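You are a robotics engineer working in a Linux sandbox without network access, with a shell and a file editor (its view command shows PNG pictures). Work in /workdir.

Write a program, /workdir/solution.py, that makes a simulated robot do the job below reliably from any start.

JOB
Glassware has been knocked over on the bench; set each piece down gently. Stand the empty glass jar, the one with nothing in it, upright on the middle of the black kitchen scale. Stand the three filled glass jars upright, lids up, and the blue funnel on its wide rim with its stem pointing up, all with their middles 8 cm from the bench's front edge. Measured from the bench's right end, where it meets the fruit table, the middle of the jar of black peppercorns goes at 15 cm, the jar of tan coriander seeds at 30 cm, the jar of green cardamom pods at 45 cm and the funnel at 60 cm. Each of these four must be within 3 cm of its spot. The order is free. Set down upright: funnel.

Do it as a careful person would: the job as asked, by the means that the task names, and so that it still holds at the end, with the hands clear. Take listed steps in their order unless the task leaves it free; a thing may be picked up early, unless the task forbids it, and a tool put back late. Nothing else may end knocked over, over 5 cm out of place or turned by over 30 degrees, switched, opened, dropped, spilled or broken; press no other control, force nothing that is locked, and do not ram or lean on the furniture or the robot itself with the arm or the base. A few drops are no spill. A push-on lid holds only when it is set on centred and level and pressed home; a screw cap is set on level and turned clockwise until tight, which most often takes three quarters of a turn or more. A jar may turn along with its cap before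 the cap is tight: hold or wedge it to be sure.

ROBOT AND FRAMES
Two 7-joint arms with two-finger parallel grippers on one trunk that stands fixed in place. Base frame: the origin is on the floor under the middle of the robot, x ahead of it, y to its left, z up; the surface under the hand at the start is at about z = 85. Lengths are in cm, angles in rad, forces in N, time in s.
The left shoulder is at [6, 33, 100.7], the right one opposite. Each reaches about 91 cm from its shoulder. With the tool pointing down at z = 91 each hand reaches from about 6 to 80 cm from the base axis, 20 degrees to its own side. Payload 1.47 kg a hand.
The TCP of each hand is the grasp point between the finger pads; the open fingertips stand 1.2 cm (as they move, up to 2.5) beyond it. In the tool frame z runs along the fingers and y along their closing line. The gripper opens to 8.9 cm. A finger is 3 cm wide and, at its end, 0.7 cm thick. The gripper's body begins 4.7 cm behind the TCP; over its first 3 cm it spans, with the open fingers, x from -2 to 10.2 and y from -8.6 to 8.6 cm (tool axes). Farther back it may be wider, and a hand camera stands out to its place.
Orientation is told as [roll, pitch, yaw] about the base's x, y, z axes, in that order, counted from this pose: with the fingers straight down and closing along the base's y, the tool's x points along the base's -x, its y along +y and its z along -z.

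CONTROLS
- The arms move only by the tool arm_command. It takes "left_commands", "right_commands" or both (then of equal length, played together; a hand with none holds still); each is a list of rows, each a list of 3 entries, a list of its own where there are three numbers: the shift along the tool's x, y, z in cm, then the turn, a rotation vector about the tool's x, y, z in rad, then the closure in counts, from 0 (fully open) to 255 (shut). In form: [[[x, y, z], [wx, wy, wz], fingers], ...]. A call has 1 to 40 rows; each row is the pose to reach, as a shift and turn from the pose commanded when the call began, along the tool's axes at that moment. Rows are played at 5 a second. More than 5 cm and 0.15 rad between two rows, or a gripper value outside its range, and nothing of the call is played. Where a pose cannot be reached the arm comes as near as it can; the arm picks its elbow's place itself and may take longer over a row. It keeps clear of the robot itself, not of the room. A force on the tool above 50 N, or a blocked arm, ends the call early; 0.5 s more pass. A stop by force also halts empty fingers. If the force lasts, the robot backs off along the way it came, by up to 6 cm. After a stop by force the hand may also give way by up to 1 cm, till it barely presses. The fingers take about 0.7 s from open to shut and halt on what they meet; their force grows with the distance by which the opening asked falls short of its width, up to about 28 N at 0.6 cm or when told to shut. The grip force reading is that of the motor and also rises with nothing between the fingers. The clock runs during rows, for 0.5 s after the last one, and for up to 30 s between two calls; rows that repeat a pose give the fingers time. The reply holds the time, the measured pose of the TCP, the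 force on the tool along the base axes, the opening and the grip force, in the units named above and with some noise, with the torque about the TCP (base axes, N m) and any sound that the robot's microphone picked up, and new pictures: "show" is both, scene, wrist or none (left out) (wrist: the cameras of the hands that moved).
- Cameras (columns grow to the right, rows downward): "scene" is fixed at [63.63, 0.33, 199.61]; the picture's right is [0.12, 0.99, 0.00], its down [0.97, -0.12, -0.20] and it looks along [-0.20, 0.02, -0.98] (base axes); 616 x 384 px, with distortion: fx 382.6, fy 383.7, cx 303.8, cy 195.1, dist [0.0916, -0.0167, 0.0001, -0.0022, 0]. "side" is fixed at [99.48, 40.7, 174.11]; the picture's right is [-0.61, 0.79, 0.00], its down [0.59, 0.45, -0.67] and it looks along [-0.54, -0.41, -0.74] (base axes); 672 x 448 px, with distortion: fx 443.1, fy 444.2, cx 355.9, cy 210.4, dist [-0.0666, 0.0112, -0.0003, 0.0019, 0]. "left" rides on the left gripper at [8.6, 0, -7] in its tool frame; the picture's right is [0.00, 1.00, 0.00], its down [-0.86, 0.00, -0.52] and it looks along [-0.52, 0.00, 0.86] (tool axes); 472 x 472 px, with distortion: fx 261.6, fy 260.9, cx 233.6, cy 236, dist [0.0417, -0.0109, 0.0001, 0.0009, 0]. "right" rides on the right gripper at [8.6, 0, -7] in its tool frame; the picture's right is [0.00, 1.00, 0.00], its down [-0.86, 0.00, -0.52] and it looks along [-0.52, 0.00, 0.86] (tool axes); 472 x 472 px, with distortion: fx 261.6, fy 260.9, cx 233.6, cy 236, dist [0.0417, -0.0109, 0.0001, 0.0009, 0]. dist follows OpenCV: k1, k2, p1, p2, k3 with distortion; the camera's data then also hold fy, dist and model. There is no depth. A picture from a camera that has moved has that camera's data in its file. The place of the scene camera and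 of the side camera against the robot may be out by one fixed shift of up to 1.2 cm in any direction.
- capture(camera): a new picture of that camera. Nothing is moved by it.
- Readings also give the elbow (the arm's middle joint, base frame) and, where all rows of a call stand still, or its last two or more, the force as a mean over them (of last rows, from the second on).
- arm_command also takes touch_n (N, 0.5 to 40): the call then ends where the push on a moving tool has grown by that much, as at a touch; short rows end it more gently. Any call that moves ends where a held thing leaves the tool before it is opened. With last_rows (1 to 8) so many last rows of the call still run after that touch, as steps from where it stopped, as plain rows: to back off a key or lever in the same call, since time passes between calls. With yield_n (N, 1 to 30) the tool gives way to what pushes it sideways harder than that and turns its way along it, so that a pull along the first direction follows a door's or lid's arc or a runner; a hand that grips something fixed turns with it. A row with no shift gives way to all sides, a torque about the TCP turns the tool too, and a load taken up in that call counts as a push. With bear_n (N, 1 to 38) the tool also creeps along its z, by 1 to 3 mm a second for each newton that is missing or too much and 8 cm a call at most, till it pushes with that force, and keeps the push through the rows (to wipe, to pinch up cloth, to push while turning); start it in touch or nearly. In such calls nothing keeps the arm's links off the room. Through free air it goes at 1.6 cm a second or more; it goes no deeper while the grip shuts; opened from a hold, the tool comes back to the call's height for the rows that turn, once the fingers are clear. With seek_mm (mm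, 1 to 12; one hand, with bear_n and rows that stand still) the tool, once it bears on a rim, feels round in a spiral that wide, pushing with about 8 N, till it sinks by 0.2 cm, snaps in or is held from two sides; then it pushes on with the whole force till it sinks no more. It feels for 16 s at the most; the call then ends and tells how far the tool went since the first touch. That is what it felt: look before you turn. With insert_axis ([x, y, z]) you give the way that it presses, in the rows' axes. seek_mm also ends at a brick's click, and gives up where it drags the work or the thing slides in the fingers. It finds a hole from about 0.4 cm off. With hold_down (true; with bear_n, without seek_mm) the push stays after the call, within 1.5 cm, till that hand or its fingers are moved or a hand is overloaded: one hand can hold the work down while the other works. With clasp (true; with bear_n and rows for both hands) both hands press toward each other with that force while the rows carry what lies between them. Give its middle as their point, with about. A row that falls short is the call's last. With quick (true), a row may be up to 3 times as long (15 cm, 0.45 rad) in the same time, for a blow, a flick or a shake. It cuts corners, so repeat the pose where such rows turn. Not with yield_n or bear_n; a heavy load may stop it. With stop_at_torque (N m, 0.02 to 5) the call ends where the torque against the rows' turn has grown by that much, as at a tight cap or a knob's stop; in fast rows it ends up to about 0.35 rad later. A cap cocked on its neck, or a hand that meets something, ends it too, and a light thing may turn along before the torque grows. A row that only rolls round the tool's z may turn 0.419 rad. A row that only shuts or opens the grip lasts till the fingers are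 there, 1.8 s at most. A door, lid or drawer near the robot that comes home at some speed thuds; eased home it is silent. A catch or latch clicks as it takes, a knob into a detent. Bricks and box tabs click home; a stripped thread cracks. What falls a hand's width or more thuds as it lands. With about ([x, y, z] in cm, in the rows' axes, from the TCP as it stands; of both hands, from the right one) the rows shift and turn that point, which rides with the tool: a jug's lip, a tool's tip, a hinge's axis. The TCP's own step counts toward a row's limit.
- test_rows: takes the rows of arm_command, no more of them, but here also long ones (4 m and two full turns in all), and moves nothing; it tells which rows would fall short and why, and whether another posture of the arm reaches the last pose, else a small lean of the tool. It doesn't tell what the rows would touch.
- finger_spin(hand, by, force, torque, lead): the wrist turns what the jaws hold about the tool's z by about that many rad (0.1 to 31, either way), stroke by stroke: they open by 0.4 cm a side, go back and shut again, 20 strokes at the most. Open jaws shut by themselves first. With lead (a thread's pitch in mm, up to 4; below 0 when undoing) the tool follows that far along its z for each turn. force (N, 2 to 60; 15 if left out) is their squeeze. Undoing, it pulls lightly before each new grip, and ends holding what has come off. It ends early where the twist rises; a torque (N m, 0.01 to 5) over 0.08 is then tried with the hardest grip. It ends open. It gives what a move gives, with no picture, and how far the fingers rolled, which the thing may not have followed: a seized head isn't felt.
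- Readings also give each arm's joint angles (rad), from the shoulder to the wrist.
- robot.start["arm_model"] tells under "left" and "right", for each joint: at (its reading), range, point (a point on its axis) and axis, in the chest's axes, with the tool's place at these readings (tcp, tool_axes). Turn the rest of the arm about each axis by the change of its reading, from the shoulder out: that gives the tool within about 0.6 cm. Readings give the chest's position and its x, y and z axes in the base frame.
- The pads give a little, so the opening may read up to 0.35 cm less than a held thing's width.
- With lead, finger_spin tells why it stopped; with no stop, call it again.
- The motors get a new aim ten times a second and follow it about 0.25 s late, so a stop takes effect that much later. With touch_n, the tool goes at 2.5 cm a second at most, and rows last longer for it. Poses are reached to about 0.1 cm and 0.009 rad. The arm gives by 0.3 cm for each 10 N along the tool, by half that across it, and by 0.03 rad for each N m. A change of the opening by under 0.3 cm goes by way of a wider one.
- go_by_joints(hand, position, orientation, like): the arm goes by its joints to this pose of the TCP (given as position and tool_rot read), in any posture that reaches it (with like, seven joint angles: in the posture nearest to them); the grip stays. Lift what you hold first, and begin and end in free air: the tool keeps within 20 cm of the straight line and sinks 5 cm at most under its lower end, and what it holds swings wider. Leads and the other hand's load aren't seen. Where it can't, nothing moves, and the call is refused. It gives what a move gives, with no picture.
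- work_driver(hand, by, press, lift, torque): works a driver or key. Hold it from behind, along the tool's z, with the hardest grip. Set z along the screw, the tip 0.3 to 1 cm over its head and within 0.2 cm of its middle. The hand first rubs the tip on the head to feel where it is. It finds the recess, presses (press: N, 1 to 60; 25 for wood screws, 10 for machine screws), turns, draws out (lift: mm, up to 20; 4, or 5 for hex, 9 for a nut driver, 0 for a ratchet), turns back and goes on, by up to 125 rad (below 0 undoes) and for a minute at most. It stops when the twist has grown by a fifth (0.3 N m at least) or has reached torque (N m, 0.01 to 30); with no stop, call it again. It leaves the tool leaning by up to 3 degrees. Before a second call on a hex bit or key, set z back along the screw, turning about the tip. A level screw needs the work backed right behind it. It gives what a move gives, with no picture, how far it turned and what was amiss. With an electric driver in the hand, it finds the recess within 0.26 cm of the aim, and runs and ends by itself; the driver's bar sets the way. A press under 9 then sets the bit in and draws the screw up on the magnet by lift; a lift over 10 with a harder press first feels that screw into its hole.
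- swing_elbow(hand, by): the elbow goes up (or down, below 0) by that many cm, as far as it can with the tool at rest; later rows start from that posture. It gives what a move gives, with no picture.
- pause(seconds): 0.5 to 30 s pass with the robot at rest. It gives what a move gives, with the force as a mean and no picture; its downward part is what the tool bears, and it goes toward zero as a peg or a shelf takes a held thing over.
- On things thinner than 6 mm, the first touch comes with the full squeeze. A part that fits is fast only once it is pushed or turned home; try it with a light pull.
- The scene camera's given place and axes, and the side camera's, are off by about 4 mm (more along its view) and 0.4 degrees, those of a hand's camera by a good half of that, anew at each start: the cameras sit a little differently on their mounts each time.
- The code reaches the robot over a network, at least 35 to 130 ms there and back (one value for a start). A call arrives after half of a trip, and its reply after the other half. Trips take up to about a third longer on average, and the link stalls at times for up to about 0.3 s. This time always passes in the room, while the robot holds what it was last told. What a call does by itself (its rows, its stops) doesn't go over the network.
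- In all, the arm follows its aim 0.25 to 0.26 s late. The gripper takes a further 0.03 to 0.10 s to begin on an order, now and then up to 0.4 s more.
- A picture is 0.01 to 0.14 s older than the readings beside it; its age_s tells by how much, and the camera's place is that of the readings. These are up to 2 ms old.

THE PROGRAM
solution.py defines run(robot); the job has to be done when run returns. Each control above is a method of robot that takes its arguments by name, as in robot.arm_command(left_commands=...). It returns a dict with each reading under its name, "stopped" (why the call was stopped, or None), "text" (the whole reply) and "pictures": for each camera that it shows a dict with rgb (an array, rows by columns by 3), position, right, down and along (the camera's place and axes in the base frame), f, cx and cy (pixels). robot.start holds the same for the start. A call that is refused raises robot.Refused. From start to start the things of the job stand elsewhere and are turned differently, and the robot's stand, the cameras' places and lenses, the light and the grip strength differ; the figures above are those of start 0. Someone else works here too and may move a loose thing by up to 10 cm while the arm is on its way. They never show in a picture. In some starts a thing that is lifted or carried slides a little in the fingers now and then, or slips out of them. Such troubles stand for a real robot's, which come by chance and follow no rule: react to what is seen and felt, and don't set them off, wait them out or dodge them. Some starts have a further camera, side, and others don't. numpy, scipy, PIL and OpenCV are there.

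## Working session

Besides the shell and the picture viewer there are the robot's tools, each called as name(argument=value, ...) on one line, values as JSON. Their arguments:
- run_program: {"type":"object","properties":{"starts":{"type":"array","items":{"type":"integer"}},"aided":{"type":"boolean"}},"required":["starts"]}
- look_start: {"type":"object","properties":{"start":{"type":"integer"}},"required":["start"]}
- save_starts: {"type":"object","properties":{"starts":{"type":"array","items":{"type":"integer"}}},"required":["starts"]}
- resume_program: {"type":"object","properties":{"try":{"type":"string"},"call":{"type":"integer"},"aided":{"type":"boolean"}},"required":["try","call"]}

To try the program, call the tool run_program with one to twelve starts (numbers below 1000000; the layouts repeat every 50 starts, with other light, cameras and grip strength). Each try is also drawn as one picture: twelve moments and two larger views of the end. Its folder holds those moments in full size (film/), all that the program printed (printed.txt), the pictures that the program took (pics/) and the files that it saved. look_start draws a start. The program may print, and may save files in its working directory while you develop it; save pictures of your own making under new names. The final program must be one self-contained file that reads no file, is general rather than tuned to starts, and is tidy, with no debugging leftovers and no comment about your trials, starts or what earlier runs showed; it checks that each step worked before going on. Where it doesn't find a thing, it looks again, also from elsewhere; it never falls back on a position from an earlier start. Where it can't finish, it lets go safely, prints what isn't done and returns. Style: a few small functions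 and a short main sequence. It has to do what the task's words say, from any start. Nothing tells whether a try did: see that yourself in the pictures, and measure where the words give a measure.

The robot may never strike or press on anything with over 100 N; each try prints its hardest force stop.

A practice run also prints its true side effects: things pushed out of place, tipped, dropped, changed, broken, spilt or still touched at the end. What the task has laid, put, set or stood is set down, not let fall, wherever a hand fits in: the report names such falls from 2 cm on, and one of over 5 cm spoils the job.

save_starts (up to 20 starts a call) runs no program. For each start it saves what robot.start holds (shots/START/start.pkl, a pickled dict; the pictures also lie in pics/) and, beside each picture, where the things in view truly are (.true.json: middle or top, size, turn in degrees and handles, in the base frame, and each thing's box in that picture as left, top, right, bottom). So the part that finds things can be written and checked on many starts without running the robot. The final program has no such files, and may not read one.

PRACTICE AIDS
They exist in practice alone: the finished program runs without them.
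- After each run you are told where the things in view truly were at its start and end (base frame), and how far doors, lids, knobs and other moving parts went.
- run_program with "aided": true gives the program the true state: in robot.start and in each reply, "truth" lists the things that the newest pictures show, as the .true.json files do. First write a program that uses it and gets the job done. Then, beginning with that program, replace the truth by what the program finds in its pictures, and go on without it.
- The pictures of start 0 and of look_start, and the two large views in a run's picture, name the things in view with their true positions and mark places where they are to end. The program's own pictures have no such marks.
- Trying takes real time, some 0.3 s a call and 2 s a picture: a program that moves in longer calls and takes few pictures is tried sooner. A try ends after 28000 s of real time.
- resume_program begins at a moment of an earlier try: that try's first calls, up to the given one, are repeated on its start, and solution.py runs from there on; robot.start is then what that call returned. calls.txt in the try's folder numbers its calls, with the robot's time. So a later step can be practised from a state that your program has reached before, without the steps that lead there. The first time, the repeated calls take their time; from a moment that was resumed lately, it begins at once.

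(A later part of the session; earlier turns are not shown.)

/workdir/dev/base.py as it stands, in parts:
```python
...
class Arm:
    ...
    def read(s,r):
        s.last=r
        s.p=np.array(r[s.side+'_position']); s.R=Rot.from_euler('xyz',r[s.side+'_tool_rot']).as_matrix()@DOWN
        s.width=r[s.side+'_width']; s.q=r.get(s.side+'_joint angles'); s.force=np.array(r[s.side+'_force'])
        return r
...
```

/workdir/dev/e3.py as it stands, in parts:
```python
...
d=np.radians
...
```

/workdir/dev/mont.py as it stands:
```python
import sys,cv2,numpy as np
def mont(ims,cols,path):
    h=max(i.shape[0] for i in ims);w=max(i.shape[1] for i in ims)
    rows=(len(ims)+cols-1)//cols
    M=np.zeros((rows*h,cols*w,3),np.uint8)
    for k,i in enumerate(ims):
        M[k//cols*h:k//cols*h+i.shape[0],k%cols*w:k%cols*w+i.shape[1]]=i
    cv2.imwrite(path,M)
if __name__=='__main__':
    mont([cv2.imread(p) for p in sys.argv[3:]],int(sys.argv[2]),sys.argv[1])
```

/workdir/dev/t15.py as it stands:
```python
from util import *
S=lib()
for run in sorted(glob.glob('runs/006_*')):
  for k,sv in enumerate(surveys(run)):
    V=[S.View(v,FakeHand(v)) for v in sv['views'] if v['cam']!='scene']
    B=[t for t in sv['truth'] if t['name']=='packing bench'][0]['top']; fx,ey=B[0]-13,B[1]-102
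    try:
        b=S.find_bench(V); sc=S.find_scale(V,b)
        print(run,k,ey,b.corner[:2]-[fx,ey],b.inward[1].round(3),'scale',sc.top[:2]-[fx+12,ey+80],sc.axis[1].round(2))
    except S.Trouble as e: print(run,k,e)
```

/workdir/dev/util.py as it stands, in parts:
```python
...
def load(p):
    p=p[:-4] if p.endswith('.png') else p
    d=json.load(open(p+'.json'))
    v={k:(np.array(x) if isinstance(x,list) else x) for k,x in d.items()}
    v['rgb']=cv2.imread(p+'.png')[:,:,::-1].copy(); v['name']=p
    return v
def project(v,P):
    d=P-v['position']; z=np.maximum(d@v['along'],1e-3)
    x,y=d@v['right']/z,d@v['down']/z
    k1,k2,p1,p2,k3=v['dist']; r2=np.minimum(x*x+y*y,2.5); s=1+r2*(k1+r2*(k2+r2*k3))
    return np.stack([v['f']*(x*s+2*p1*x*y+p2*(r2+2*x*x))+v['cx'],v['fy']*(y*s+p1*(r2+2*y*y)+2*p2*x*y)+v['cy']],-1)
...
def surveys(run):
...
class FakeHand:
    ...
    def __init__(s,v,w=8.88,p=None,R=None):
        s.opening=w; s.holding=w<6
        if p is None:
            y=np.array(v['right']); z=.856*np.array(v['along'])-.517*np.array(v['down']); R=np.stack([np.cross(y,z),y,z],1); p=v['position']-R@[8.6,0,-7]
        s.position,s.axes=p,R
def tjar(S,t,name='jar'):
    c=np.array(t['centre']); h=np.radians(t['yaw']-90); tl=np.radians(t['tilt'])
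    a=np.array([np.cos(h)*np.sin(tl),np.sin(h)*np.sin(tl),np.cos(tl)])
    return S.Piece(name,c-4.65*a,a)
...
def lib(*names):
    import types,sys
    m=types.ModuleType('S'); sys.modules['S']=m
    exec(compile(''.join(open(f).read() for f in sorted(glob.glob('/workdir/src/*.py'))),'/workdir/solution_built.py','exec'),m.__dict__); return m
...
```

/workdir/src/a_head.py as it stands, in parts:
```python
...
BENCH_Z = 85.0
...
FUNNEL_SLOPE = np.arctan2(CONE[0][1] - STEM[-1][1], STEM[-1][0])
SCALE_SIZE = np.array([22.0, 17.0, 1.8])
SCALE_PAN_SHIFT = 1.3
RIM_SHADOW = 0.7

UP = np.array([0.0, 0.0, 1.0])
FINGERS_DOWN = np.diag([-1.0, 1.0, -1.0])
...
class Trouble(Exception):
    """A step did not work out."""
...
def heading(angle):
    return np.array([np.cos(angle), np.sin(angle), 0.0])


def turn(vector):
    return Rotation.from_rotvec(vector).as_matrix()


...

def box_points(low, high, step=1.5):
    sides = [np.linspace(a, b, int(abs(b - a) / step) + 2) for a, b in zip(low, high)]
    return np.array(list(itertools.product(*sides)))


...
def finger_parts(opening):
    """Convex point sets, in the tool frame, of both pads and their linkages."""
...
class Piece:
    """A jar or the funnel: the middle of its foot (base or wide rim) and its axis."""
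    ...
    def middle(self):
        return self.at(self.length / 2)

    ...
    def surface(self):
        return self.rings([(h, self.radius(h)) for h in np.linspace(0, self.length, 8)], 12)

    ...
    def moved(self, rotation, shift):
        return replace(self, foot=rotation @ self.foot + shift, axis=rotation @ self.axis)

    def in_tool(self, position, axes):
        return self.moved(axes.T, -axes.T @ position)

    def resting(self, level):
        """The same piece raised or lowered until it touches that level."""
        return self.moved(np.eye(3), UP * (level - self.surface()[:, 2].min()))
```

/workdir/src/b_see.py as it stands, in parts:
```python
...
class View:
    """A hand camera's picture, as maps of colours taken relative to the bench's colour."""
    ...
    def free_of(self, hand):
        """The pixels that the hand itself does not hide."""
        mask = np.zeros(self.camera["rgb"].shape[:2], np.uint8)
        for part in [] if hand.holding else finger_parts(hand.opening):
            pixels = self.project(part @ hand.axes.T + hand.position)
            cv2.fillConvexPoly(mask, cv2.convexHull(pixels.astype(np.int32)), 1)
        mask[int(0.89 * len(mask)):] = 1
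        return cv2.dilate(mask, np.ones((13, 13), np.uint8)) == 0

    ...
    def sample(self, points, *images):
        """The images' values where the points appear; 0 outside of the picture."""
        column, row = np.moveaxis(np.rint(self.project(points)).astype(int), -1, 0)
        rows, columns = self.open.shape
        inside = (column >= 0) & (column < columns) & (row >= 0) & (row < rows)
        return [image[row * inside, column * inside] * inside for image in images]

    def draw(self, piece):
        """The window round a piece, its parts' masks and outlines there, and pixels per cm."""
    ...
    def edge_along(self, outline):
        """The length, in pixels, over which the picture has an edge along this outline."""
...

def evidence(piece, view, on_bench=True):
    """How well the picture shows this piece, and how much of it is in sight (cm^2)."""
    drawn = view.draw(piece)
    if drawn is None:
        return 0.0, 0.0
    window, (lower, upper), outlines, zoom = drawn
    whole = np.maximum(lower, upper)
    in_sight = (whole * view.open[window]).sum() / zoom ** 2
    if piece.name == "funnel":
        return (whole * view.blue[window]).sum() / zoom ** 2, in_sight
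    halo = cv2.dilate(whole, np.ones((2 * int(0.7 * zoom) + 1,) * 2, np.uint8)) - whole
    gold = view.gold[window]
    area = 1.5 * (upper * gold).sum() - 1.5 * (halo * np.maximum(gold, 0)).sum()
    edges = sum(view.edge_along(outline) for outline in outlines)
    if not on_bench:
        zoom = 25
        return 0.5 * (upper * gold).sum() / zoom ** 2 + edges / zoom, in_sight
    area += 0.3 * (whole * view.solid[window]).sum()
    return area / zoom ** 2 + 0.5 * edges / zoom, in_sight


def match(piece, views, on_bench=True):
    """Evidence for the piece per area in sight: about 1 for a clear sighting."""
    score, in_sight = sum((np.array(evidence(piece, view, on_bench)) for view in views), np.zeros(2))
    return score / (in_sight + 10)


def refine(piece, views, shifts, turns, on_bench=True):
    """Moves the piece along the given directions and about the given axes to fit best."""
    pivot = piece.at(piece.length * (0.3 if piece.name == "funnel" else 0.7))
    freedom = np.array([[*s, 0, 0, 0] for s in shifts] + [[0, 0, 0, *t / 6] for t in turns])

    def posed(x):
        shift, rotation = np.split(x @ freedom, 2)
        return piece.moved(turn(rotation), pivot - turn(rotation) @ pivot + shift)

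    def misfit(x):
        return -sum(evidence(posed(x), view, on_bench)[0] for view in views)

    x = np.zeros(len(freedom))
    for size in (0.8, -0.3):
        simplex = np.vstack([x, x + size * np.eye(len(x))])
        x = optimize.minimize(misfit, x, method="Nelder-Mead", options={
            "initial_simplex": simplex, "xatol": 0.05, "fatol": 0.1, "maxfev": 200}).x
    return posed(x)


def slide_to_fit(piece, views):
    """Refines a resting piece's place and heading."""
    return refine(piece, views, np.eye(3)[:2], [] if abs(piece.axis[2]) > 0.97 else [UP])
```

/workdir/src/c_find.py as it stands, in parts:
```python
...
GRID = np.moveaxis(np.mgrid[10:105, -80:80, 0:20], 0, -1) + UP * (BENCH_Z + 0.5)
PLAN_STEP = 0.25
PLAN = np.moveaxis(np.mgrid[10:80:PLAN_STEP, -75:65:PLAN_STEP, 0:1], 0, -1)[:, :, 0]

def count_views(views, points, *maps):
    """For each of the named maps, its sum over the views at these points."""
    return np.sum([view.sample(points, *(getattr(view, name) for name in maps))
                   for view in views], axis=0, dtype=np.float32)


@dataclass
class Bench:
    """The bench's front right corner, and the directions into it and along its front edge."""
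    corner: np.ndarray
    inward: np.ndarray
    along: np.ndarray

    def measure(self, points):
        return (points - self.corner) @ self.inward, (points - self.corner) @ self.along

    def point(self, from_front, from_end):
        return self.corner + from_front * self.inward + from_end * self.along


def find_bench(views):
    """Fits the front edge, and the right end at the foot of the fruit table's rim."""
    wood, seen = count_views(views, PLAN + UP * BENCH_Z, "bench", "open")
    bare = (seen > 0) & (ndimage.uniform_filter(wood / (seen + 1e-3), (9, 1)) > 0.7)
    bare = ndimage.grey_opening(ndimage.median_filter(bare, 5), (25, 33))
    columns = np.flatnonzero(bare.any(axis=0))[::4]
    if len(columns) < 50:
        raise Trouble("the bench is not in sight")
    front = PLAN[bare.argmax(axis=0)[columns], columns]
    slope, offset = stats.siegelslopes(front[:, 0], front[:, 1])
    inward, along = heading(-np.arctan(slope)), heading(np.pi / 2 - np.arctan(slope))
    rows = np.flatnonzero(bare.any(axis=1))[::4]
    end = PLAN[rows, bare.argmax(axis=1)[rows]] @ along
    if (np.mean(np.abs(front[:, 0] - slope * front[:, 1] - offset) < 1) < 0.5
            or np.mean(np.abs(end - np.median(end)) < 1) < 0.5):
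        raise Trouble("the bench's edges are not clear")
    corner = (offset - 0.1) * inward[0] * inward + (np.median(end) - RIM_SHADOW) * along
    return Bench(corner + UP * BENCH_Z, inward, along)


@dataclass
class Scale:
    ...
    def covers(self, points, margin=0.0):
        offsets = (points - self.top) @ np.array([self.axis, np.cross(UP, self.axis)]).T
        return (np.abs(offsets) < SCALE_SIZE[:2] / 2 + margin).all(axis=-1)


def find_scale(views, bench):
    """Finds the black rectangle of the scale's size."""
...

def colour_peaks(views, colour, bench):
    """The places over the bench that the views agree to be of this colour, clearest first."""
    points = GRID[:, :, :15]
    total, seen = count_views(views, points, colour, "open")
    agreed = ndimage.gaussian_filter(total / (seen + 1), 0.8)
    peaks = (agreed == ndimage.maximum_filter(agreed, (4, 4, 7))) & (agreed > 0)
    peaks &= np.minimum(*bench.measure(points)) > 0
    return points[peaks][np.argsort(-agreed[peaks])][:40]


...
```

```bash
cd /workdir && python3 - <<'E'
s=open('src/b_see.py').read()
s=s.replace("for part in [] if hand.holding else finger_parts(hand.opening):","for part in finger_parts(hand.opening):")
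s=s.replace("part @ hand.axes.T + hand.position","hand.pose.carry(part)")
s=s.replace("def evidence(piece, view, on_bench=True):","def evidence(piece, view):")
s=s.replace("""    area = 1.5 * (upper * gold).sum() - 1.5 * (halo * np.maximum(gold, 0)).sum()
    edges = sum(view.edge_along(outline) for outline in outlines)
    if not on_bench:
        zoom = 25
        return 0.5 * (upper * gold).sum() / zoom ** 2 + edges / zoom, in_sight
    area += 0.3 * (whole * view.solid[window]).sum()
""","""    area = 1.5 * (upper * gold - halo * np.maximum(gold, 0)) + 0.3 * whole * view.solid[window]
    edges = sum(view.edge_along(outline) for outline in outlines)
""").replace("return area / zoom ** 2 + 0.5","return area.sum() / zoom ** 2 + 0.5")
s=s.replace("def match(piece, views, on_bench=True):","def match(piece, views):").replace("evidence(piece, view, on_bench)","evidence(piece, view)").replace("turns, on_bench=True)","turns)").replace("evidence(posed(x), view, on_bench)","evidence(posed(x), view)")
s=s.replace("[] if abs(piece.axis[2]) > 0.97 else [UP]","[] if piece.upright else [UP]")
open('src/b_see.py','w').write(s)

s=open('src/a_head.py').read()
s=s.replace('''def box_points(''','''@dataclass
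class Pose:
    """The TCP's position, and the tool's axes as columns."""
    position: np.ndarray
    axes: np.ndarray

    def carry(self, points):
        return points @ self.axes.T + self.position

    def backed(self, back, up):
        return Pose(self.position - back * self.axes[:, 2] + up * UP, self.axes)

    def at_height(self, z):
        return self.backed(0, z - self.position[2])

    def gap(self, other):
        """The shift and the turn to another pose, along this one's axes."""
        return (self.axes.T @ (other.position - self.position),
                Rotation.from_matrix(self.axes.T @ other.axes).as_rotvec())

    def toward(self, other, count):
        shift, rotation = self.gap(other)
        return [Pose(self.carry(shift * share), self.axes @ turn(rotation * share))
                for share in np.arange(1, count + 1) / count]


def box_points(''')
s=s.replace('''    def in_tool(self, position, axes):
        return self.moved(axes.T, -axes.T @ position)
''','''    def in_tool(self, pose):
        return self.moved(pose.axes.T, -pose.axes.T @ pose.position)
''')
s=s.replace("RIM_SHADOW = 0.7\n","RIM_HEIGHT = 8.0\nRIM_SHADOW = 0.7\n")
open('src/a_head.py','w').write(s)

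s=open('src/c_find.py').read()
a=s.index("def find_bench"); b=s.index("@dataclass\nclass Scale")
s=s[:a]+'''def find_bench(views):
    """Fits the front edge, and the right end at the foot of the fruit table's rim."""
    wood, seen = count_views(views, PLAN + UP * BENCH_Z, "bench", "open")
    bare = ndimage.median_filter((seen > 0) & (wood > 0.7 * seen), 3)
    deep, wide = (ndimage.grey_opening(bare, size) for size in ((17, 7), (5, 33)))
    columns, rows = (np.flatnonzero(area)[::4] for area in (deep.any(axis=0), wide.any(axis=1)))
    if min(len(columns), len(rows)) < 25:
        raise Trouble("the bench is not in sight")
    front = PLAN[deep.argmax(axis=0)[columns], columns]
    slope, offset = stats.siegelslopes(front[:, 0], front[:, 1])
    inward, along = heading(-np.arctan(slope)), heading(np.pi / 2 - np.arctan(slope))
    end = PLAN[rows, wide.argmax(axis=1)[rows]] @ along
    if max(np.median(np.abs(front[:, 0] - slope * front[:, 1] - offset)),
           np.median(np.abs(end - np.median(end)))) > 0.8:
        raise Trouble("the bench's edges are not clear")
    corner = (offset - PLAN_STEP / 2) * inward[0] * inward + (np.median(end) - RIM_SHADOW) * along
    return Bench(corner + UP * BENCH_Z, inward, along)


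'''+s[b:]
a=s.index("def colour_peaks")
s=s[:a]+'''def find_heights(views, bench, scale):
    """How high things may stand over each cell: up to where some view sees the bench."""
    wood, = count_views(views, GRID, "bench")
    heights = ndimage.grey_opening(np.cumprod(wood == 0, axis=2).sum(axis=2), (2, 2))
    from_front, from_end = bench.measure(GRID[:, :, 0])
    heights[scale.covers(GRID[:, :, 0], 0.7)] = np.ceil(SCALE_SIZE[2])
    heights[from_front < 1] = 0
    return np.where(from_end < 1, np.maximum(heights, RIM_HEIGHT), heights)


def colour_peaks(views, colour, blur, bench):
    """The places in reach that the views agree to be of this colour, clearest first."""
    points = GRID[:75, :, :15]
    total, seen = count_views(views, points, colour, "open")
    agreed = ndimage.gaussian_filter(total / (seen + 1), blur)
    peaks = (agreed == ndimage.maximum_filter(agreed, (4, 4, 7))) & (agreed > -0.3)
    peaks &= (np.minimum(*bench.measure(points)) > 0) & (seen > 0)
    return points[peaks][np.argsort(-agreed[peaks])]


def resting_poses(name, point, scale):
    """The ways a piece can rest with its coloured part (lid or cone) over a point."""
    slope, mark = (FUNNEL_SLOPE, 2.5) if name == "funnel" else (0.0, 8.6)
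    axes = [heading(a) * np.cos(slope) - UP * np.sin(slope) for a in np.arange(16) * np.pi / 8]
    pieces = [Piece(name, point - mark * axis, axis) for axis in axes + [UP]]
    return [p.resting(scale.top[2] if scale.covers(p.middle) else BENCH_Z) for p in pieces]


def stands_free(piece, heights):
    """Whether bare bench, or the scale, shows on most sides of the piece."""
    footprint = piece.covers(GRID, 0.5).any(axis=2)
    ring = ndimage.binary_dilation(footprint, iterations=2) & ~footprint
    return ring.any() and np.mean(heights[ring] < 3) > 0.4


def sightings(name, views, bench, scale, heights):
    """The distinct pieces of one shape that the views show, clearest first."""
    colour, blur, places, tries = ("blue", 2.0, 2, 5) if name == "funnel" else ("gold", 0.8, 30, 2)
    found, kept = [], []
    for point in colour_peaks(views, colour, blur, bench)[:places]:
        near = [view for view in views if view.sample(point, view.open)[0]]
        poses = sorted(resting_poses(name, point, scale), key=lambda p: -match(p, near))
        found += [slide_to_fit(pose, views) for pose in poses[:tries]
                  if match(pose, near) > 0 and stands_free(pose, heights)]
    for piece in sorted(found, key=lambda p: -match(p, views)):
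        if match(piece, views) > CLEAR_MATCH and not any(
                other.covers(piece.surface(), -0.8).any() for other in kept):
            kept.append(piece)
    return kept


def contents(jar, views):
    """The shares of the jar's glass that show pepper, coriander, cardamom and nothing."""
    samples = [np.zeros((1, 4))]
    for view in views:
        drawn = view.draw(jar)
        if drawn is None:
            continue
        window, (glass, lid), _, zoom = drawn
        brush = np.ones((int(1.2 * zoom) | 1,) * 2, np.uint8)
        inside = (cv2.erode(glass, brush) > 0.5) & (cv2.dilate(lid, brush) < 0.5)
        around = (np.maximum(glass, lid) == 0) & view.open[window]
        if around.any():
            tan, green, light = view.tan[window], view.green[window], view.light[window]
            black = (light < 0.5 * np.median(light[around])) & ~tan & ~green
            clear = (view.bench | view.dark)[window] & ~black & ~tan & ~green
            samples.append(np.dstack([black, tan, green, clear])[inside & view.open[window]])
    return np.vstack(samples).mean(axis=0)
'''
open('src/c_find.py','w').write(s)
s=open('src/a_head.py').read()
s=s.replace("UP = np.array([0.0","CLEAR_MATCH = 0.25\n\nUP = np.array([0.0")
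open('src/a_head.py','w').write(s)

s=open('dev/util.py').read()
s=s.replace("s.position,s.axes=p,R","s.position,s.axes=p,R\n        import sys; s.pose=sys.modules['S'].Pose(p,R)")
open('dev/util.py','w').write(s)
E
python3 dev/t15.py | cut -c10-
cat > dev/t10.py <<'E'
from util import *
import time,sys
S=lib()
ims=[]
for run in sorted(glob.glob('runs/006_*'))[int(sys.argv[1])::2]:
  b=None
  for k,sv in enumerate(surveys(run)):
    t0=time.time()
    V=[S.View(v,FakeHand(v)) for v in sv['views'] if v['cam']!='scene']
    b=b or S.find_bench(V); sc=S.find_scale(V,b); H=S.find_heights(V,b,sc)
    ims.append(cv2.resize(cv2.applyColorMap((H*12).astype(np.uint8),cv2.COLORMAP_TURBO)[::-1,::-1],None,fx=3,fy=3,interpolation=0))
    TJ=[tjar(S,t) for t in sv['truth'] if t['name']=='glass spice jar']
    o=''
    for j in S.sightings('jar',V,b,sc,H):
        T=min(TJ,key=lambda t:np.linalg.norm(t.middle-j.middle)); e=np.linalg.norm(T.middle-j.middle)
        o+='\n    %.2f %s %s %s %s'%(S.match(j,V),j.middle[:2].round(0),'up' if j.upright else 'ly',('e%.1f %.0f'%(e,np.degrees(np.arccos(min(1,T.axis@j.axis))))) if e<5 else 'FALSE',S.contents(j,V))
    F=[t for t in sv['truth'] if t['name']=='funnel']
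    print(run[9:],k,'funnel',[('%.2f'%S.match(j,V),'%.0f'%(np.degrees(np.arctan2(j.axis[1],j.axis[0]))-90)) for j in S.sightings('funnel',V,b,sc,H)],F and F[0]['yaw'],'%.1fs'%(time.time()-t0),o)
mont(ims,4,'out/h%s.png'%sys.argv[1])
E
(OMP_NUM_THREADS=1 python3 dev/t10.py 0 >out/l0.txt 2>&1 & OMP_NUM_THREADS=1 python3 dev/t10.py 1 >out/l1.txt 2>&1; wait); cat out/l0.txt; grep -v '^    ' out/l1.txt
```

```text
start1 0 -52.0 [-0.13  0.3 ] -0.0 scale [-0.12  0.38] 0.0
start1 1 -52.0 [ 0.58 -0.02] 0.006 scale [-0.12  0.38] 0.0
start12 0 -52.0 [ 0.12 -0.45] -0.0 scale [-0.25  0.38] 0.0
start12 1 the bench's edges are not clear
start16 0 -57.0 [0.37 0.05] 0.0 scale [0.25 0.5 ] 0.0
start16 1 -57.0 [ 0.83 -0.03] 0.004 scale [0.25 0.5 ] 0.0
start18 0 -42.0 [-0.13  0.21] -0.003 scale [0.   0.25] 0.0
start18 1 the bench's edges are not clear
start2 0 -57.0 [ 0.49 -0.35] 0.005 scale [-0.25  0.  ] 0.0
start2 1 -57.0 [ 0.45 -0.34] 0.005 scale [-0.25 -0.12] 0.0
start4 0 -57.0 [-0.23  0.21] -0.005 scale [0.12 0.  ] 0.0
start4 1 the bench's edges are not clear
start7 0 -52.0 [ 0.12 -0.2 ] 0.0 scale [ 0.   -0.25] 0.0
start7 1 the bench's edges are not clear
start9 0 -47.0 [ 0.12 -0.2 ] 0.0 scale [-0.12  0.38] 0.0
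start9 1 the bench's edges are not clear
start1 0 funnel [('0.80', '12'), ('0.80', '12'), ('0.80', '12')] -8.0 7.3s 
    0.68 [53.  2.] ly e0.4 1 [0.   0.   0.   0.17]
    0.68 [53.  2.] ly e0.4 1 [0.   0.   0.   0.17]
    0.68 [ 54. -14.] ly e0.4 0 [0.   0.05 0.86 0.02]
    0.68 [ 54. -14.] ly e0.4 0 [0.   0.05 0.85 0.02]
    0.68 [ 54. -14.] ly e0.4 0 [0.   0.05 0.85 0.02]
    0.68 [ 54. -14.] ly e0.4 0 [0.   0.05 0.86 0.02]
    0.62 [ 62. -25.] ly e0.5 0 [0.01 0.75 0.   0.  ]
    0.62 [ 62. -25.] ly e0.5 0 [0.01 0.75 0.   0.  ]
    0.55 [84. 46.] ly FALSE [0.   0.14 0.   0.62]
    0.54 [86. 32.] up FALSE [0.   0.   0.   0.98]
    0.49 [ 62. -26.] ly e0.7 180 [0.   0.73 0.   0.11]
    0.41 [ 62. -18.] ly FALSE [0.02 0.   0.   0.08]
    0.41 [ 62. -18.] ly FALSE [0.02 0.   0.   0.07]
    0.35 [ 85. -18.] up FALSE [0.   0.   0.   0.96]
    0.34 [ 85. -18.] up FALSE [0.   0.   0.   0.97]
    0.30 [ 73. -22.] ly FALSE [0.06 0.15 0.   0.25]
    0.30 [ 73. -22.] ly FALSE [0.07 0.14 0.   0.24]
start1 1 funnel [('0.81', '12'), ('0.81', '12'), ('0.81', '12')] -8.0 5.4s 
    1.11 [40. 28.] up e0.2 0 [0.  0.  0.  0.8]
    0.86 [ 35. -22.] up e0.4 0 [0.   0.98 0.   0.  ]
    0.57 [86. 33.] up FALSE [0.   0.   0.   0.96]
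    0.55 [59. 55.] ly FALSE [0.   0.62 0.   0.04]
    0.53 [84. 46.] ly FALSE [0.   0.13 0.   0.63]
    0.47 [ 31. -35.] ly FALSE [0.02 0.31 0.   0.58]
    0.47 [ 31. -35.] ly FALSE [0.02 0.31 0.   0.58]
    0.39 [ 86. -18.] up FALSE [0.   0.   0.   0.88]
    0.38 [ 86. -18.] up FALSE [0.   0.   0.   0.93]
    0.32 [29. -6.] ly FALSE [0.24 0.25 0.   0.24]
start16 0 funnel [('0.78', '13'), ('0.78', '13'), ('0.78', '12')] -8.0 8.4s 
    1.00 [ 72. -32.] up e0.1 0 [0.67 0.06 0.   0.1 ]
    0.74 [53. -3.] ly e0.2 1 [0.   0.01 0.   0.16]
    0.74 [53. -3.] ly e0.2 1 [0.   0.01 0.   0.16]
    0.70 [ 54. -19.] ly e0.1 1 [0.   0.05 0.87 0.03]
    0.70 [ 54. -19.] ly e0.1 0 [0.   0.05 0.87 0.03]
    0.70 [ 54. -19.] ly e0.1 0 [0.   0.05 0.87 0.03]
    0.70 [ 54. -19.] ly e0.1 0 [0.   0.05 0.87 0.03]
    0.65 [ 62. -30.] ly e0.1 0 [0.   0.78 0.   0.06]
    0.65 [ 62. -30.] ly e0.1 0 [0.   0.78 0.   0.06]
    0.65 [ 62. -30.] ly e0.1 0 [0.   0.77 0.   0.06]
    0.65 [ 62. -30.] ly e0.1 0 [0.   0.77 0.   0.06]
    0.60 [86. 24.] up FALSE [0.   0.   0.   0.73]
    0.59 [85. 41.] ly FALSE [0.   0.12 0.   0.33]
    0.59 [85. 41.] ly FALSE [0.   0.13 0.   0.33]
    0.59 [ 62. -31.] ly e0.6 179 [0.   0.7  0.   0.12]
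    0.48 [ 63. -24.] ly FALSE [0.03 0.03 0.   0.08]
    0.43 [ 85. -23.] up FALSE [0.01 0.   0.   0.95]
    0.43 [ 85. -23.] up FALSE [0.01 0.   0.   0.95]
    0.39 [62. 48.] ly FALSE [0.01 0.57 0.   0.02]
start16 1 funnel [('0.79', '13'), ('0.79', '13'), ('0.79', '13')] -8.0 8.3s 
    1.21 [ 35. -42.] up e0.1 0 [0.19 0.12 0.   0.17]
    0.91 [41. 23.] up e0.4 0 [0.   0.   0.   0.72]
    0.91 [41. 23.] up e0.4 0 [0.   0.   0.   0.73]
    0.91 [ 35. -12.] up e0.1 0 [0.01 0.02 0.9  0.01]
    0.91 [ 35. -12.] up e0.2 0 [0.01 0.02 0.9  0.01]
    0.60 [85. 41.] ly FALSE [0.   0.11 0.   0.34]
    0.59 [86. 24.] up FALSE [0.   0.   0.   0.71]
    0.46 [ 85. -23.] up FALSE [0.02 0.   0.   0.94]
    0.46 [ 85. -23.] up FALSE [0.02 0.   0.   0.94]
    0.38 [62. 48.] ly FALSE [0.01 0.5  0.   0.02]
    0.36 [ 33. -26.] ly e3.4 90 [0.05 0.12 0.   0.42]
    0.36 [ 33. -26.] ly e3.3 90 [0.05 0.12 0.   0.42]
start2 0 funnel [('0.80', '13'), ('0.80', '13'), ('0.80', '13')] -8.0 7.7s 
    1.28 [ 68. -34.] up e0.3 0 [0.85 0.   0.   0.15]
    0.77 [ 88. -21.] ly FALSE [0.  0.  0.  0.2]
    0.77 [ 88. -21.] ly FALSE [0.   0.   0.   0.19]
    0.71 [84. 25.] ly FALSE [0.   0.41 0.   0.  ]
    0.66 [ 49. -19.] ly e0.1 1 [0.   0.04 0.89 0.03]
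    0.66 [ 49. -19.] ly e0.1 1 [0.   0.04 0.89 0.03]
    0.66 [ 49. -19.] ly e0.1 1 [0.   0.04 0.89 0.03]
    0.66 [ 49. -19.] ly e0.1 1 [0.   0.04 0.89 0.03]
    0.65 [ 57. -31.] ly e0.4 0 [0.01 0.83 0.   0.06]
    0.65 [ 57. -31.] ly e0.4 0 [0.01 0.82 0.   0.06]
    0.56 [48. -3.] ly e0.3 1 [0.   0.   0.   0.08]
    0.56 [48. -3.] ly e0.3 0 [0.   0.   0.   0.07]
    0.52 [87.  5.] ly FALSE [0.02 0.   0.17 0.24]
    0.43 [79. 40.] ly FALSE [0.   0.11 0.   0.29]
    0.43 [79. 40.] ly FALSE [0.   0.11 0.   0.31]
    0.42 [ 58. -25.] ly FALSE [0.04 0.15 0.   0.12]
    0.41 [ 58. -24.] ly FALSE [0.03 0.02 0.   0.08]
    0.35 [87. 37.] ly FALSE [0.   0.   0.   0.35]
    0.27 [ 81. -20.] up FALSE [0.   0.01 0.01 0.86]
start2 1 funnel [('0.80', '13'), ('0.80', '13'), ('0.80', '13')] -8.0 8.2s 
    1.14 [ 67. -33.] up e0.2 0 [0.84 0.   0.   0.16]
    0.96 [35. 23.] up e0.2 0 [0.   0.01 0.   0.64]
    0.96 [35. 23.] up e0.2 0 [0.   0.01 0.   0.63]
    0.75 [ 88. -21.] ly FALSE [0.   0.   0.   0.21]
    0.75 [ 88. -21.] ly FALSE [0.   0.   0.   0.22]
    0.75 [56. 46.] up FALSE [0.   0.19 0.   0.02]
    0.71 [84. 25.] ly FALSE [0.   0.4  0.   0.01]
    0.63 [ 48. -17.] ly e0.2 1 [0.01 0.07 0.82 0.04]
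    0.63 [ 48. -17.] ly e0.2 1 [0.01 0.06 0.82 0.04]
    0.61 [ 57. -30.] ly e0.3 0 [0.   0.86 0.   0.01]
    0.61 [ 57. -30.] ly e0.3 0 [0.   0.86 0.   0.01]
    0.47 [76. 38.] ly FALSE [0.08 0.23 0.   0.55]
    0.37 [ 58. -24.] ly FALSE [0.03 0.06 0.   0.09]
    0.37 [ 58. -24.] ly FALSE [0.03 0.06 0.   0.09]
    0.36 [ 58. -24.] ly FALSE [0.03 0.06 0.   0.09]
    0.29 [ 81. -20.] up FALSE [0.   0.01 0.01 0.86]
    0.27 [85. 38.] ly FALSE [0.   0.   0.   0.35]
start7 0 funnel [('0.80', '13'), ('0.80', '13'), ('0.80', '13')] -8.0 9.7s 
    1.33 [ 70. -24.] up e0.3 0 [0.33 0.   0.   0.33]
    0.82 [ 88. -16.] ly FALSE [0.   0.02 0.   0.29]
    0.82 [ 88. -16.] ly FALSE [0.   0.02 0.   0.29]
    0.78 [56. 54.] up FALSE [0.02 0.9  0.   0.08]
    0.74 [ 88. -11.] ly FALSE [0.   0.01 0.   0.  ]
    0.62 [ 49. -14.] ly e0.2 0 [0.01 0.05 0.83 0.05]
    0.62 [ 49. -14.] ly e0.1 0 [0.01 0.05 0.83 0.05]
    0.62 [ 49. -14.] ly e0.1 0 [0.01 0.06 0.83 0.05]
    0.61 [ 57. -25.] ly e0.2 0 [0.   0.8  0.   0.02]
    0.61 [ 57. -25.] ly e0.3 0 [0.   0.8  0.   0.02]
    0.50 [80. 46.] ly FALSE [0.   0.17 0.   0.61]
    0.50 [80. 46.] ly FALSE [0.   0.16 0.   0.61]
    0.48 [48.  1.] ly e0.5 0 [0.   0.   0.   0.05]
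    0.48 [48.  2.] ly e0.5 1 [0.   0.   0.   0.04]
    0.47 [86. -3.] ly FALSE [0.   0.39 0.16 0.03]
    0.41 [ 58. -19.] ly FALSE [0.03 0.02 0.   0.07]
    0.41 [ 58. -19.] ly FALSE [0.03 0.02 0.   0.07]
    0.41 [ 58. -20.] ly FALSE [0.02 0.11 0.   0.08]
    0.41 [ 58. -20.] ly FALSE [0.02 0.1  0.   0.08]
    0.28 [82.  8.] up FALSE [0.   0.15 0.   0.74]
    0.27 [87. 39.] ly FALSE [0.  0.  0.  0.3]
start7 1 funnel [('0.80', '13'), ('0.80', '13'), ('0.80', '13')] -8.0 7.0s 
    1.16 [ 30. -37.] up e0.1 0 [0.   0.   0.   0.08]
    1.09 [35. 28.] up e0.4 0 [0.  0.  0.  0.7]
    0.80 [ 88. -16.] ly FALSE [0.   0.01 0.   0.42]
    0.80 [ 30. -22.] up e0.3 0 [0.   0.88 0.   0.06]
    0.68 [30. -7.] up e0.3 0 [0.04 0.07 0.65 0.08]
    0.49 [80. 46.] ly FALSE [0.   0.16 0.   0.6 ]
    0.49 [80. 46.] ly FALSE [0.   0.16 0.   0.6 ]
    0.49 [ 23. -36.] ly FALSE [0.09 0.   0.   0.59]
    0.48 [86. -3.] ly FALSE [0.   0.35 0.16 0.03]
    0.27 [82.  8.] up FALSE [0.   0.15 0.   0.74]
start12 0 funnel [('0.81', '14'), ('0.81', '14'), ('0.81', '13')] -8.0 8.1s 
start12 1 funnel [('0.81', '14'), ('0.81', '13'), ('0.81', '14')] -8.0 6.3s 
start18 0 funnel [('0.78', '13'), ('0.78', '13'), ('0.78', '13')] -8.0 7.1s 
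start18 1 funnel [('0.78', '13'), ('0.78', '13'), ('0.78', '13')] -8.0 8.2s 
start4 0 funnel [('0.80', '12'), ('0.80', '12'), ('0.80', '12')] -8.0 7.9s 
start4 1 funnel [('0.80', '12'), ('0.80', '12'), ('0.80', '12')] -8.0 7.2s 
start9 0 funnel [('0.81', '13'), ('0.81', '13'), ('0.80', '13'), ('0.80', '13')] -8.0 8.0s 
start9 1 funnel [('0.80', '13'), ('0.80', '13'), ('0.80', '13'), ('0.79', '13')] -8.0 7.1s 
```

View /workdir/out/h0.png

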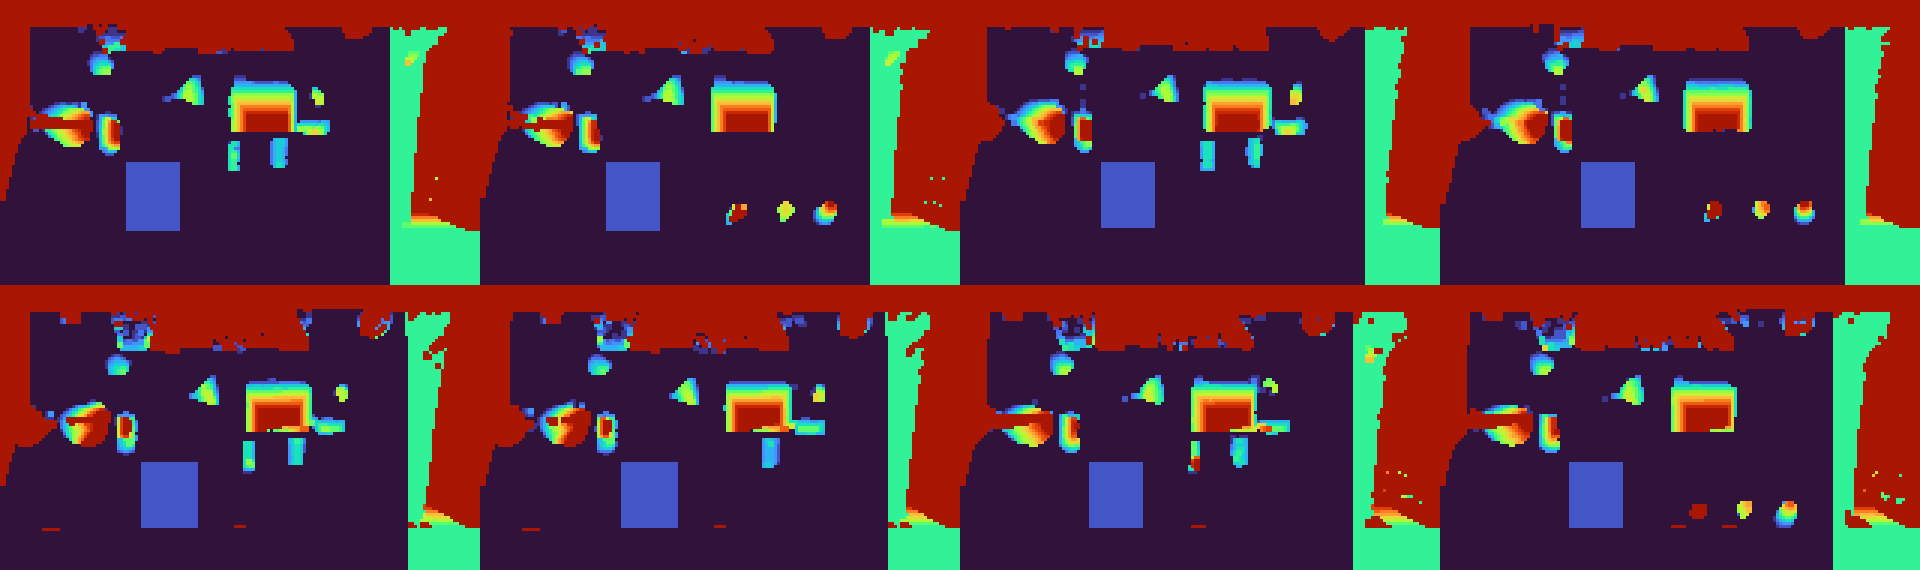

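```bash
cd /workdir && cat > dev/t16.py <<'E'
from util import *
S=lib()
ims=[]
for run,k in (('runs/006_start1',0),('runs/006_start7',0),('runs/006_start16',0)):
    sv=surveys(run)[k]
    V=[S.View(v,FakeHand(v)) for v in sv['views'] if v['cam']!='scene']
    b=S.find_bench(V); sc=S.find_scale(V,b); H=S.find_heights(V,b,sc)
    j=[tjar(S,t) for t in sv['truth'] if t['name']=='glass spice jar' and t['tilt']<20][0]
    P=S.colour_peaks(V,'gold',.8,b); d=np.linalg.norm(P-j.at(8.6),axis=1); print(len(P),d.argmin(),d.min(),S.match(j,V),S.stands_free(j,H))
    av=S.Piece('jar',b.point(56,92)+[0,0,-1],S.UP)
    for v in V:
      for q in (j,av):
        c=v.project(q.middle).astype(int)
        if 5<c[0]<467 and 5<c[1]<400 and v.open[c[1],c[0]]:
            M=np.array([[2,0,100-2*c[0]],[0,2,100-2*c[1]]],float)
            g=np.dstack([v.dark*255,v.bench*255,(v.gold+1)*127]).astype(np.uint8)
            ims.append(np.vstack([cv2.warpAffine(np.ascontiguousarray(i),M,(200,200)) for i in (v.camera['rgb'][:,:,::-1],g)]))
mont(ims,7,'out/a.png')
E
python3 dev/t16.py
```

```text
32 4 5.305892950295908 0.8522631696183726 True
40 3 0.30413812651490535 1.2258975133844212 True
33 4 2.0742468512691365 0.9949228226768324 True
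```

View /workdir/out/a.png

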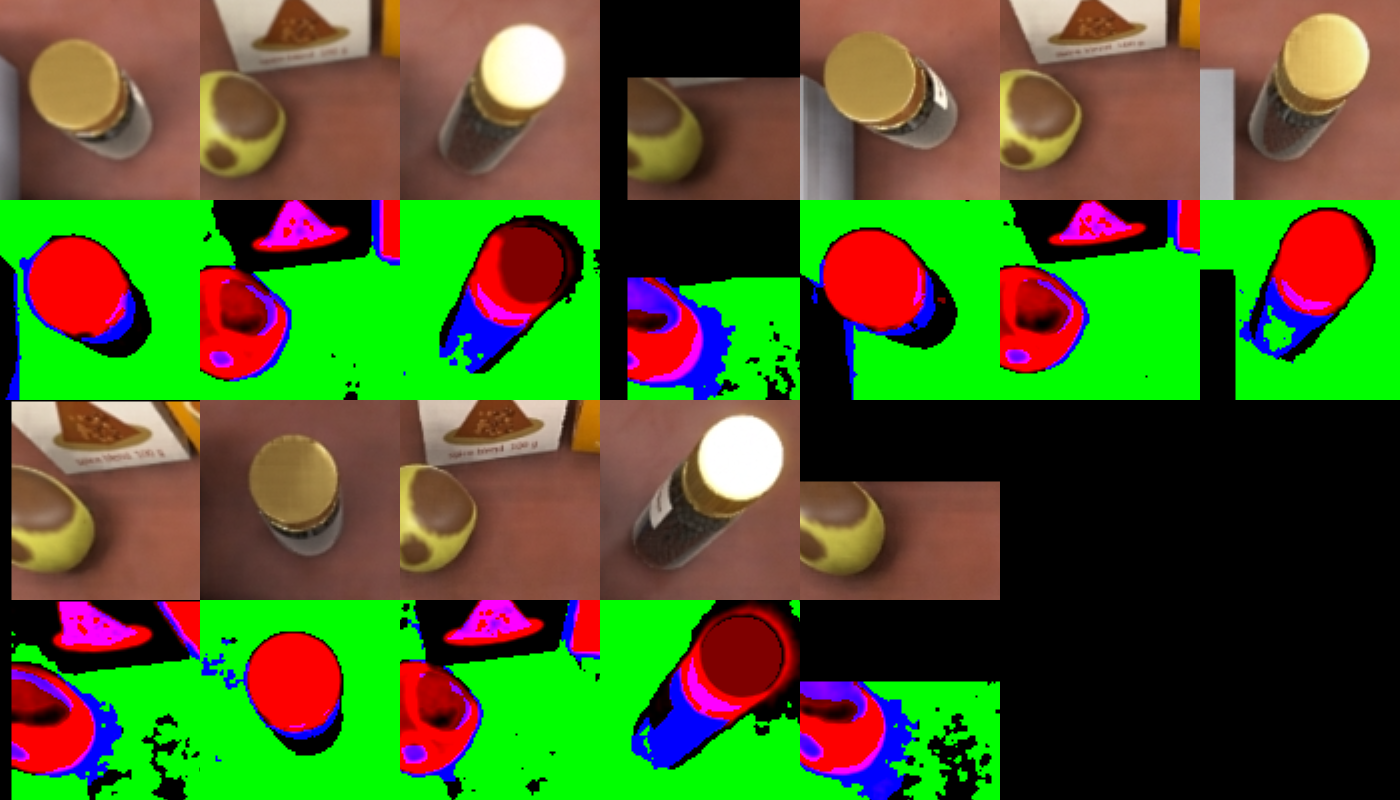

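```bash
cd /workdir && python3 - <<'E'
s=open('src/c_find.py').read()
a=s.index("def colour_peaks")
s=s[:a]+'''def colour_peaks(views, colour, height, blur, bench, scale):
    """The places in reach, that high over the bench or the scale, that show this colour."""
    points = PLAN[::2, ::2] + UP * (BENCH_Z + height)
    points[scale.covers(points), 2] += SCALE_SIZE[2]
    total, seen = count_views(views, points, colour, "open")
    agreed = ndimage.gaussian_filter(total / (seen + 1), blur / (2 * PLAN_STEP))
    peaks = (agreed == ndimage.maximum_filter(agreed, 9)) & (agreed > -0.15)
    peaks &= (np.minimum(*bench.measure(points)) > 0) & (seen > 0)
    return points[peaks][np.argsort(-agreed[peaks])]


def guesses(name, views, bench, scale):
    """Rough poses, standing and lying, that put the lid or the cone on its colour."""
    colour, slope, mark, blur, places, tries = (
        ("blue", FUNNEL_SLOPE, 2.5, 2.0, 2, 4) if name == "funnel" else ("gold", 0, 8.6, 0.8, 12, 2))
    lying = [heading(a) * np.cos(slope) - UP * np.sin(slope) for a in np.arange(16) * np.pi / 8]
    for axes in ([UP], lying):
        height = Piece(name, np.zeros(3), axes[0]).resting(0).at(mark)[2]
        for point in colour_peaks(views, colour, height, blur, bench, scale)[:places]:
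            poses = [Piece(name, point - mark * axis, axis) for axis in axes]
            yield from sorted(poses, key=lambda pose: -match(pose, views))[:tries]


def isolation(piece, heights):
    """The share of the piece's surroundings that is bare bench or the scale."""
    footprint = piece.covers(GRID, 0.5).any(axis=2)
    ring = ndimage.binary_dilation(footprint, iterations=2) & ~footprint
    return np.mean(heights[ring] < 3)


def sightings(name, views, bench, scale, heights):
    """The distinct pieces of one shape that the views show, each with how clearly."""
    fits = [slide_to_fit(guess, views) for guess in guesses(name, views, bench, scale)
            if match(guess, views) > 0.1]
    rated = [(match(piece, views) * isolation(piece, heights), piece) for piece in fits]
    kept = []
    for clearness, piece in sorted(rated, key=lambda entry: -entry[0]):
        spine = np.array([piece.at(height) for height in np.linspace(1, piece.length - 1, 4)])
        if clearness > 0.15 and not any(other.covers(spine, 1.2).any() for _, other in kept):
            kept.append((clearness, piece))
    return kept


def contents(jar, views):
    """How much the jar's glass looks like holding pepper, coriander, cardamom or nothing."""
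    samples = [np.zeros((1, 3))]
    for view in views:
        drawn = view.draw(jar)
        if drawn is None:
            continue
        window, (glass, lid), _, zoom = drawn
        brush = np.ones((int(1.2 * zoom) | 1,) * 2, np.uint8)
        inside = (cv2.erode(glass, brush) > 0.5) & (cv2.dilate(lid, brush) < 0.5)
        around = (np.maximum(glass, lid) == 0) & view.open[window]
        if around.any():
            tan, green, light = view.tan[window], view.green[window], view.light[window]
            black = np.clip(2.5 - 3.3 * light / np.median(light[around]), 0, 1) * ~(tan | green)
            samples.append(np.dstack([black, tan, green])[inside & view.open[window]])
    shares = np.vstack(samples).mean(axis=0)
    return np.append(shares - 0.2, 0.2 - 2 * shares.sum())


class Scene:
    """What a survey shows. Earlier places help to tell the jars apart."""

    def __init__(self, views, bench, earlier):
        self.bench = bench
        self.scale = find_scale(views, bench)
        self.heights = find_heights(views, bench, self.scale)
        jars, funnels = (sightings(name, views, bench, self.scale, self.heights)
                         for name in ("jar", "funnel"))
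        self.pieces = {"funnel": funnels[0][1]} if funnels else {}
        scores = np.full((4, len(jars) + 4), 0.1)
        for column, (clearness, jar) in enumerate(jars):
            stayed = [name in earlier and np.linalg.norm(earlier[name].middle - jar.middle) < 3
                      for name in PIECES[:4]]
            scores[:, column] = min(clearness, 0.7) + contents(jar, views) + 0.4 * np.array(stayed)
        for row, column in zip(*optimize.linear_sum_assignment(scores, maximize=True)):
            if column < len(jars):
                self.pieces[PIECES[row]] = replace(jars[column][1], name=PIECES[row])

    def spot(self, name):
        if name == "empty jar":
            return self.scale.top + SCALE_PAN_SHIFT * self.scale.axis
        return self.bench.point(FROM_FRONT, FROM_END[name])

    def in_place(self, name):
        piece = self.pieces.get(name)
        return bool(piece and piece.upright and np.linalg.norm(piece.foot - self.spot(name)) < 1.5)

    def room_for(self, name):
        """A function: how far points keep from all things but this piece and the bench."""
        own = [piece.covers(GRID, 1.3).any(axis=2) for piece in self.pieces.values()]
        clutter = np.where(np.any(own, axis=0), 0, self.heights)
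        solid = (GRID[..., 2] < BENCH_Z + clutter[..., None]) | (
            self.scale.covers(GRID) & (GRID[..., 2] < self.scale.top[2]))
        for other in self.pieces.values():
            solid |= other.covers(GRID, 0.3) & (other.name != name)
        solid = np.pad(solid, ((0, 0), (0, 0), (0, 6)))
        distance = np.where(solid, 0.5 - ndimage.distance_transform_edt(solid),
                            ndimage.distance_transform_edt(~solid) - 0.5)
        return lambda points: ndimage.map_coordinates(
            distance, (points - GRID[0, 0, 0]).T, order=1, mode="nearest").min()
'''
s=s.replace("np.mgrid[10:80:PLAN_STEP, -75:65:PLAN_STEP, 0:1]","np.mgrid[10:81:PLAN_STEP, -75:65:PLAN_STEP, 0:1]")
open('src/c_find.py','w').write(s)
E
python3 - <<'E'
import pickle,numpy as np
s=pickle.load(open('/workdir/shots/0/start.pkl','rb'))
for k in('left','right'): print(np.array(s['arm_model'][k]['range']).round(2).tolist())
print([k for k in s if k!='pictures'])
E
grep -n "" runs/006_start2/calls.txt | sed -n '1,3p;14,26p' | cut -c1-200
```

```text
[[-3.05, 3.05], [-2.02, 2.06], [-3.05, 3.05], [-0.05, 3.16], [-3.05, 3.05], [-1.66, 3.11], [-3.05, 3.05]]
[[-3.05, 3.05], [-2.02, 2.06], [-3.05, 3.05], [-0.05, 3.16], [-3.05, 3.05], [-1.66, 3.11], [-3.05, 3.05]]
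['stopped', 'text', 'time_s', 'left_position', 'left_tool_rot', 'left_force', 'left_moment', 'left_width', 'left_grasp_force', 'left_joint angles', 'left_elbow', 'right_position', 'right_tool_rot', 'right_force', 'right_moment', 'right_width', 'right_grasp_force', 'right_joint angles', 'right_elbow', 'chest position', 'chest axes', 'arm_model']
1:1 3.2 s go_by_joints
2:2 3.2 s capture
3:3 6.3 s go_by_joints
14:14 23.6 s arm_command
15:15 24.7 s arm_command
16:16 33.3 s arm_command
17:17 40.6 s arm_command
18:18 42.2 s arm_command
19:19 44.5 s arm_command
20:20 45.7 s arm_command
21:21 49.3 s go_by_joints
22:22 49.3 s capture
23:23 50.3 s arm_command
24:24 53.1 s arm_command
25:25 54.5 s arm_command
26:26 56.5 s arm_command
```

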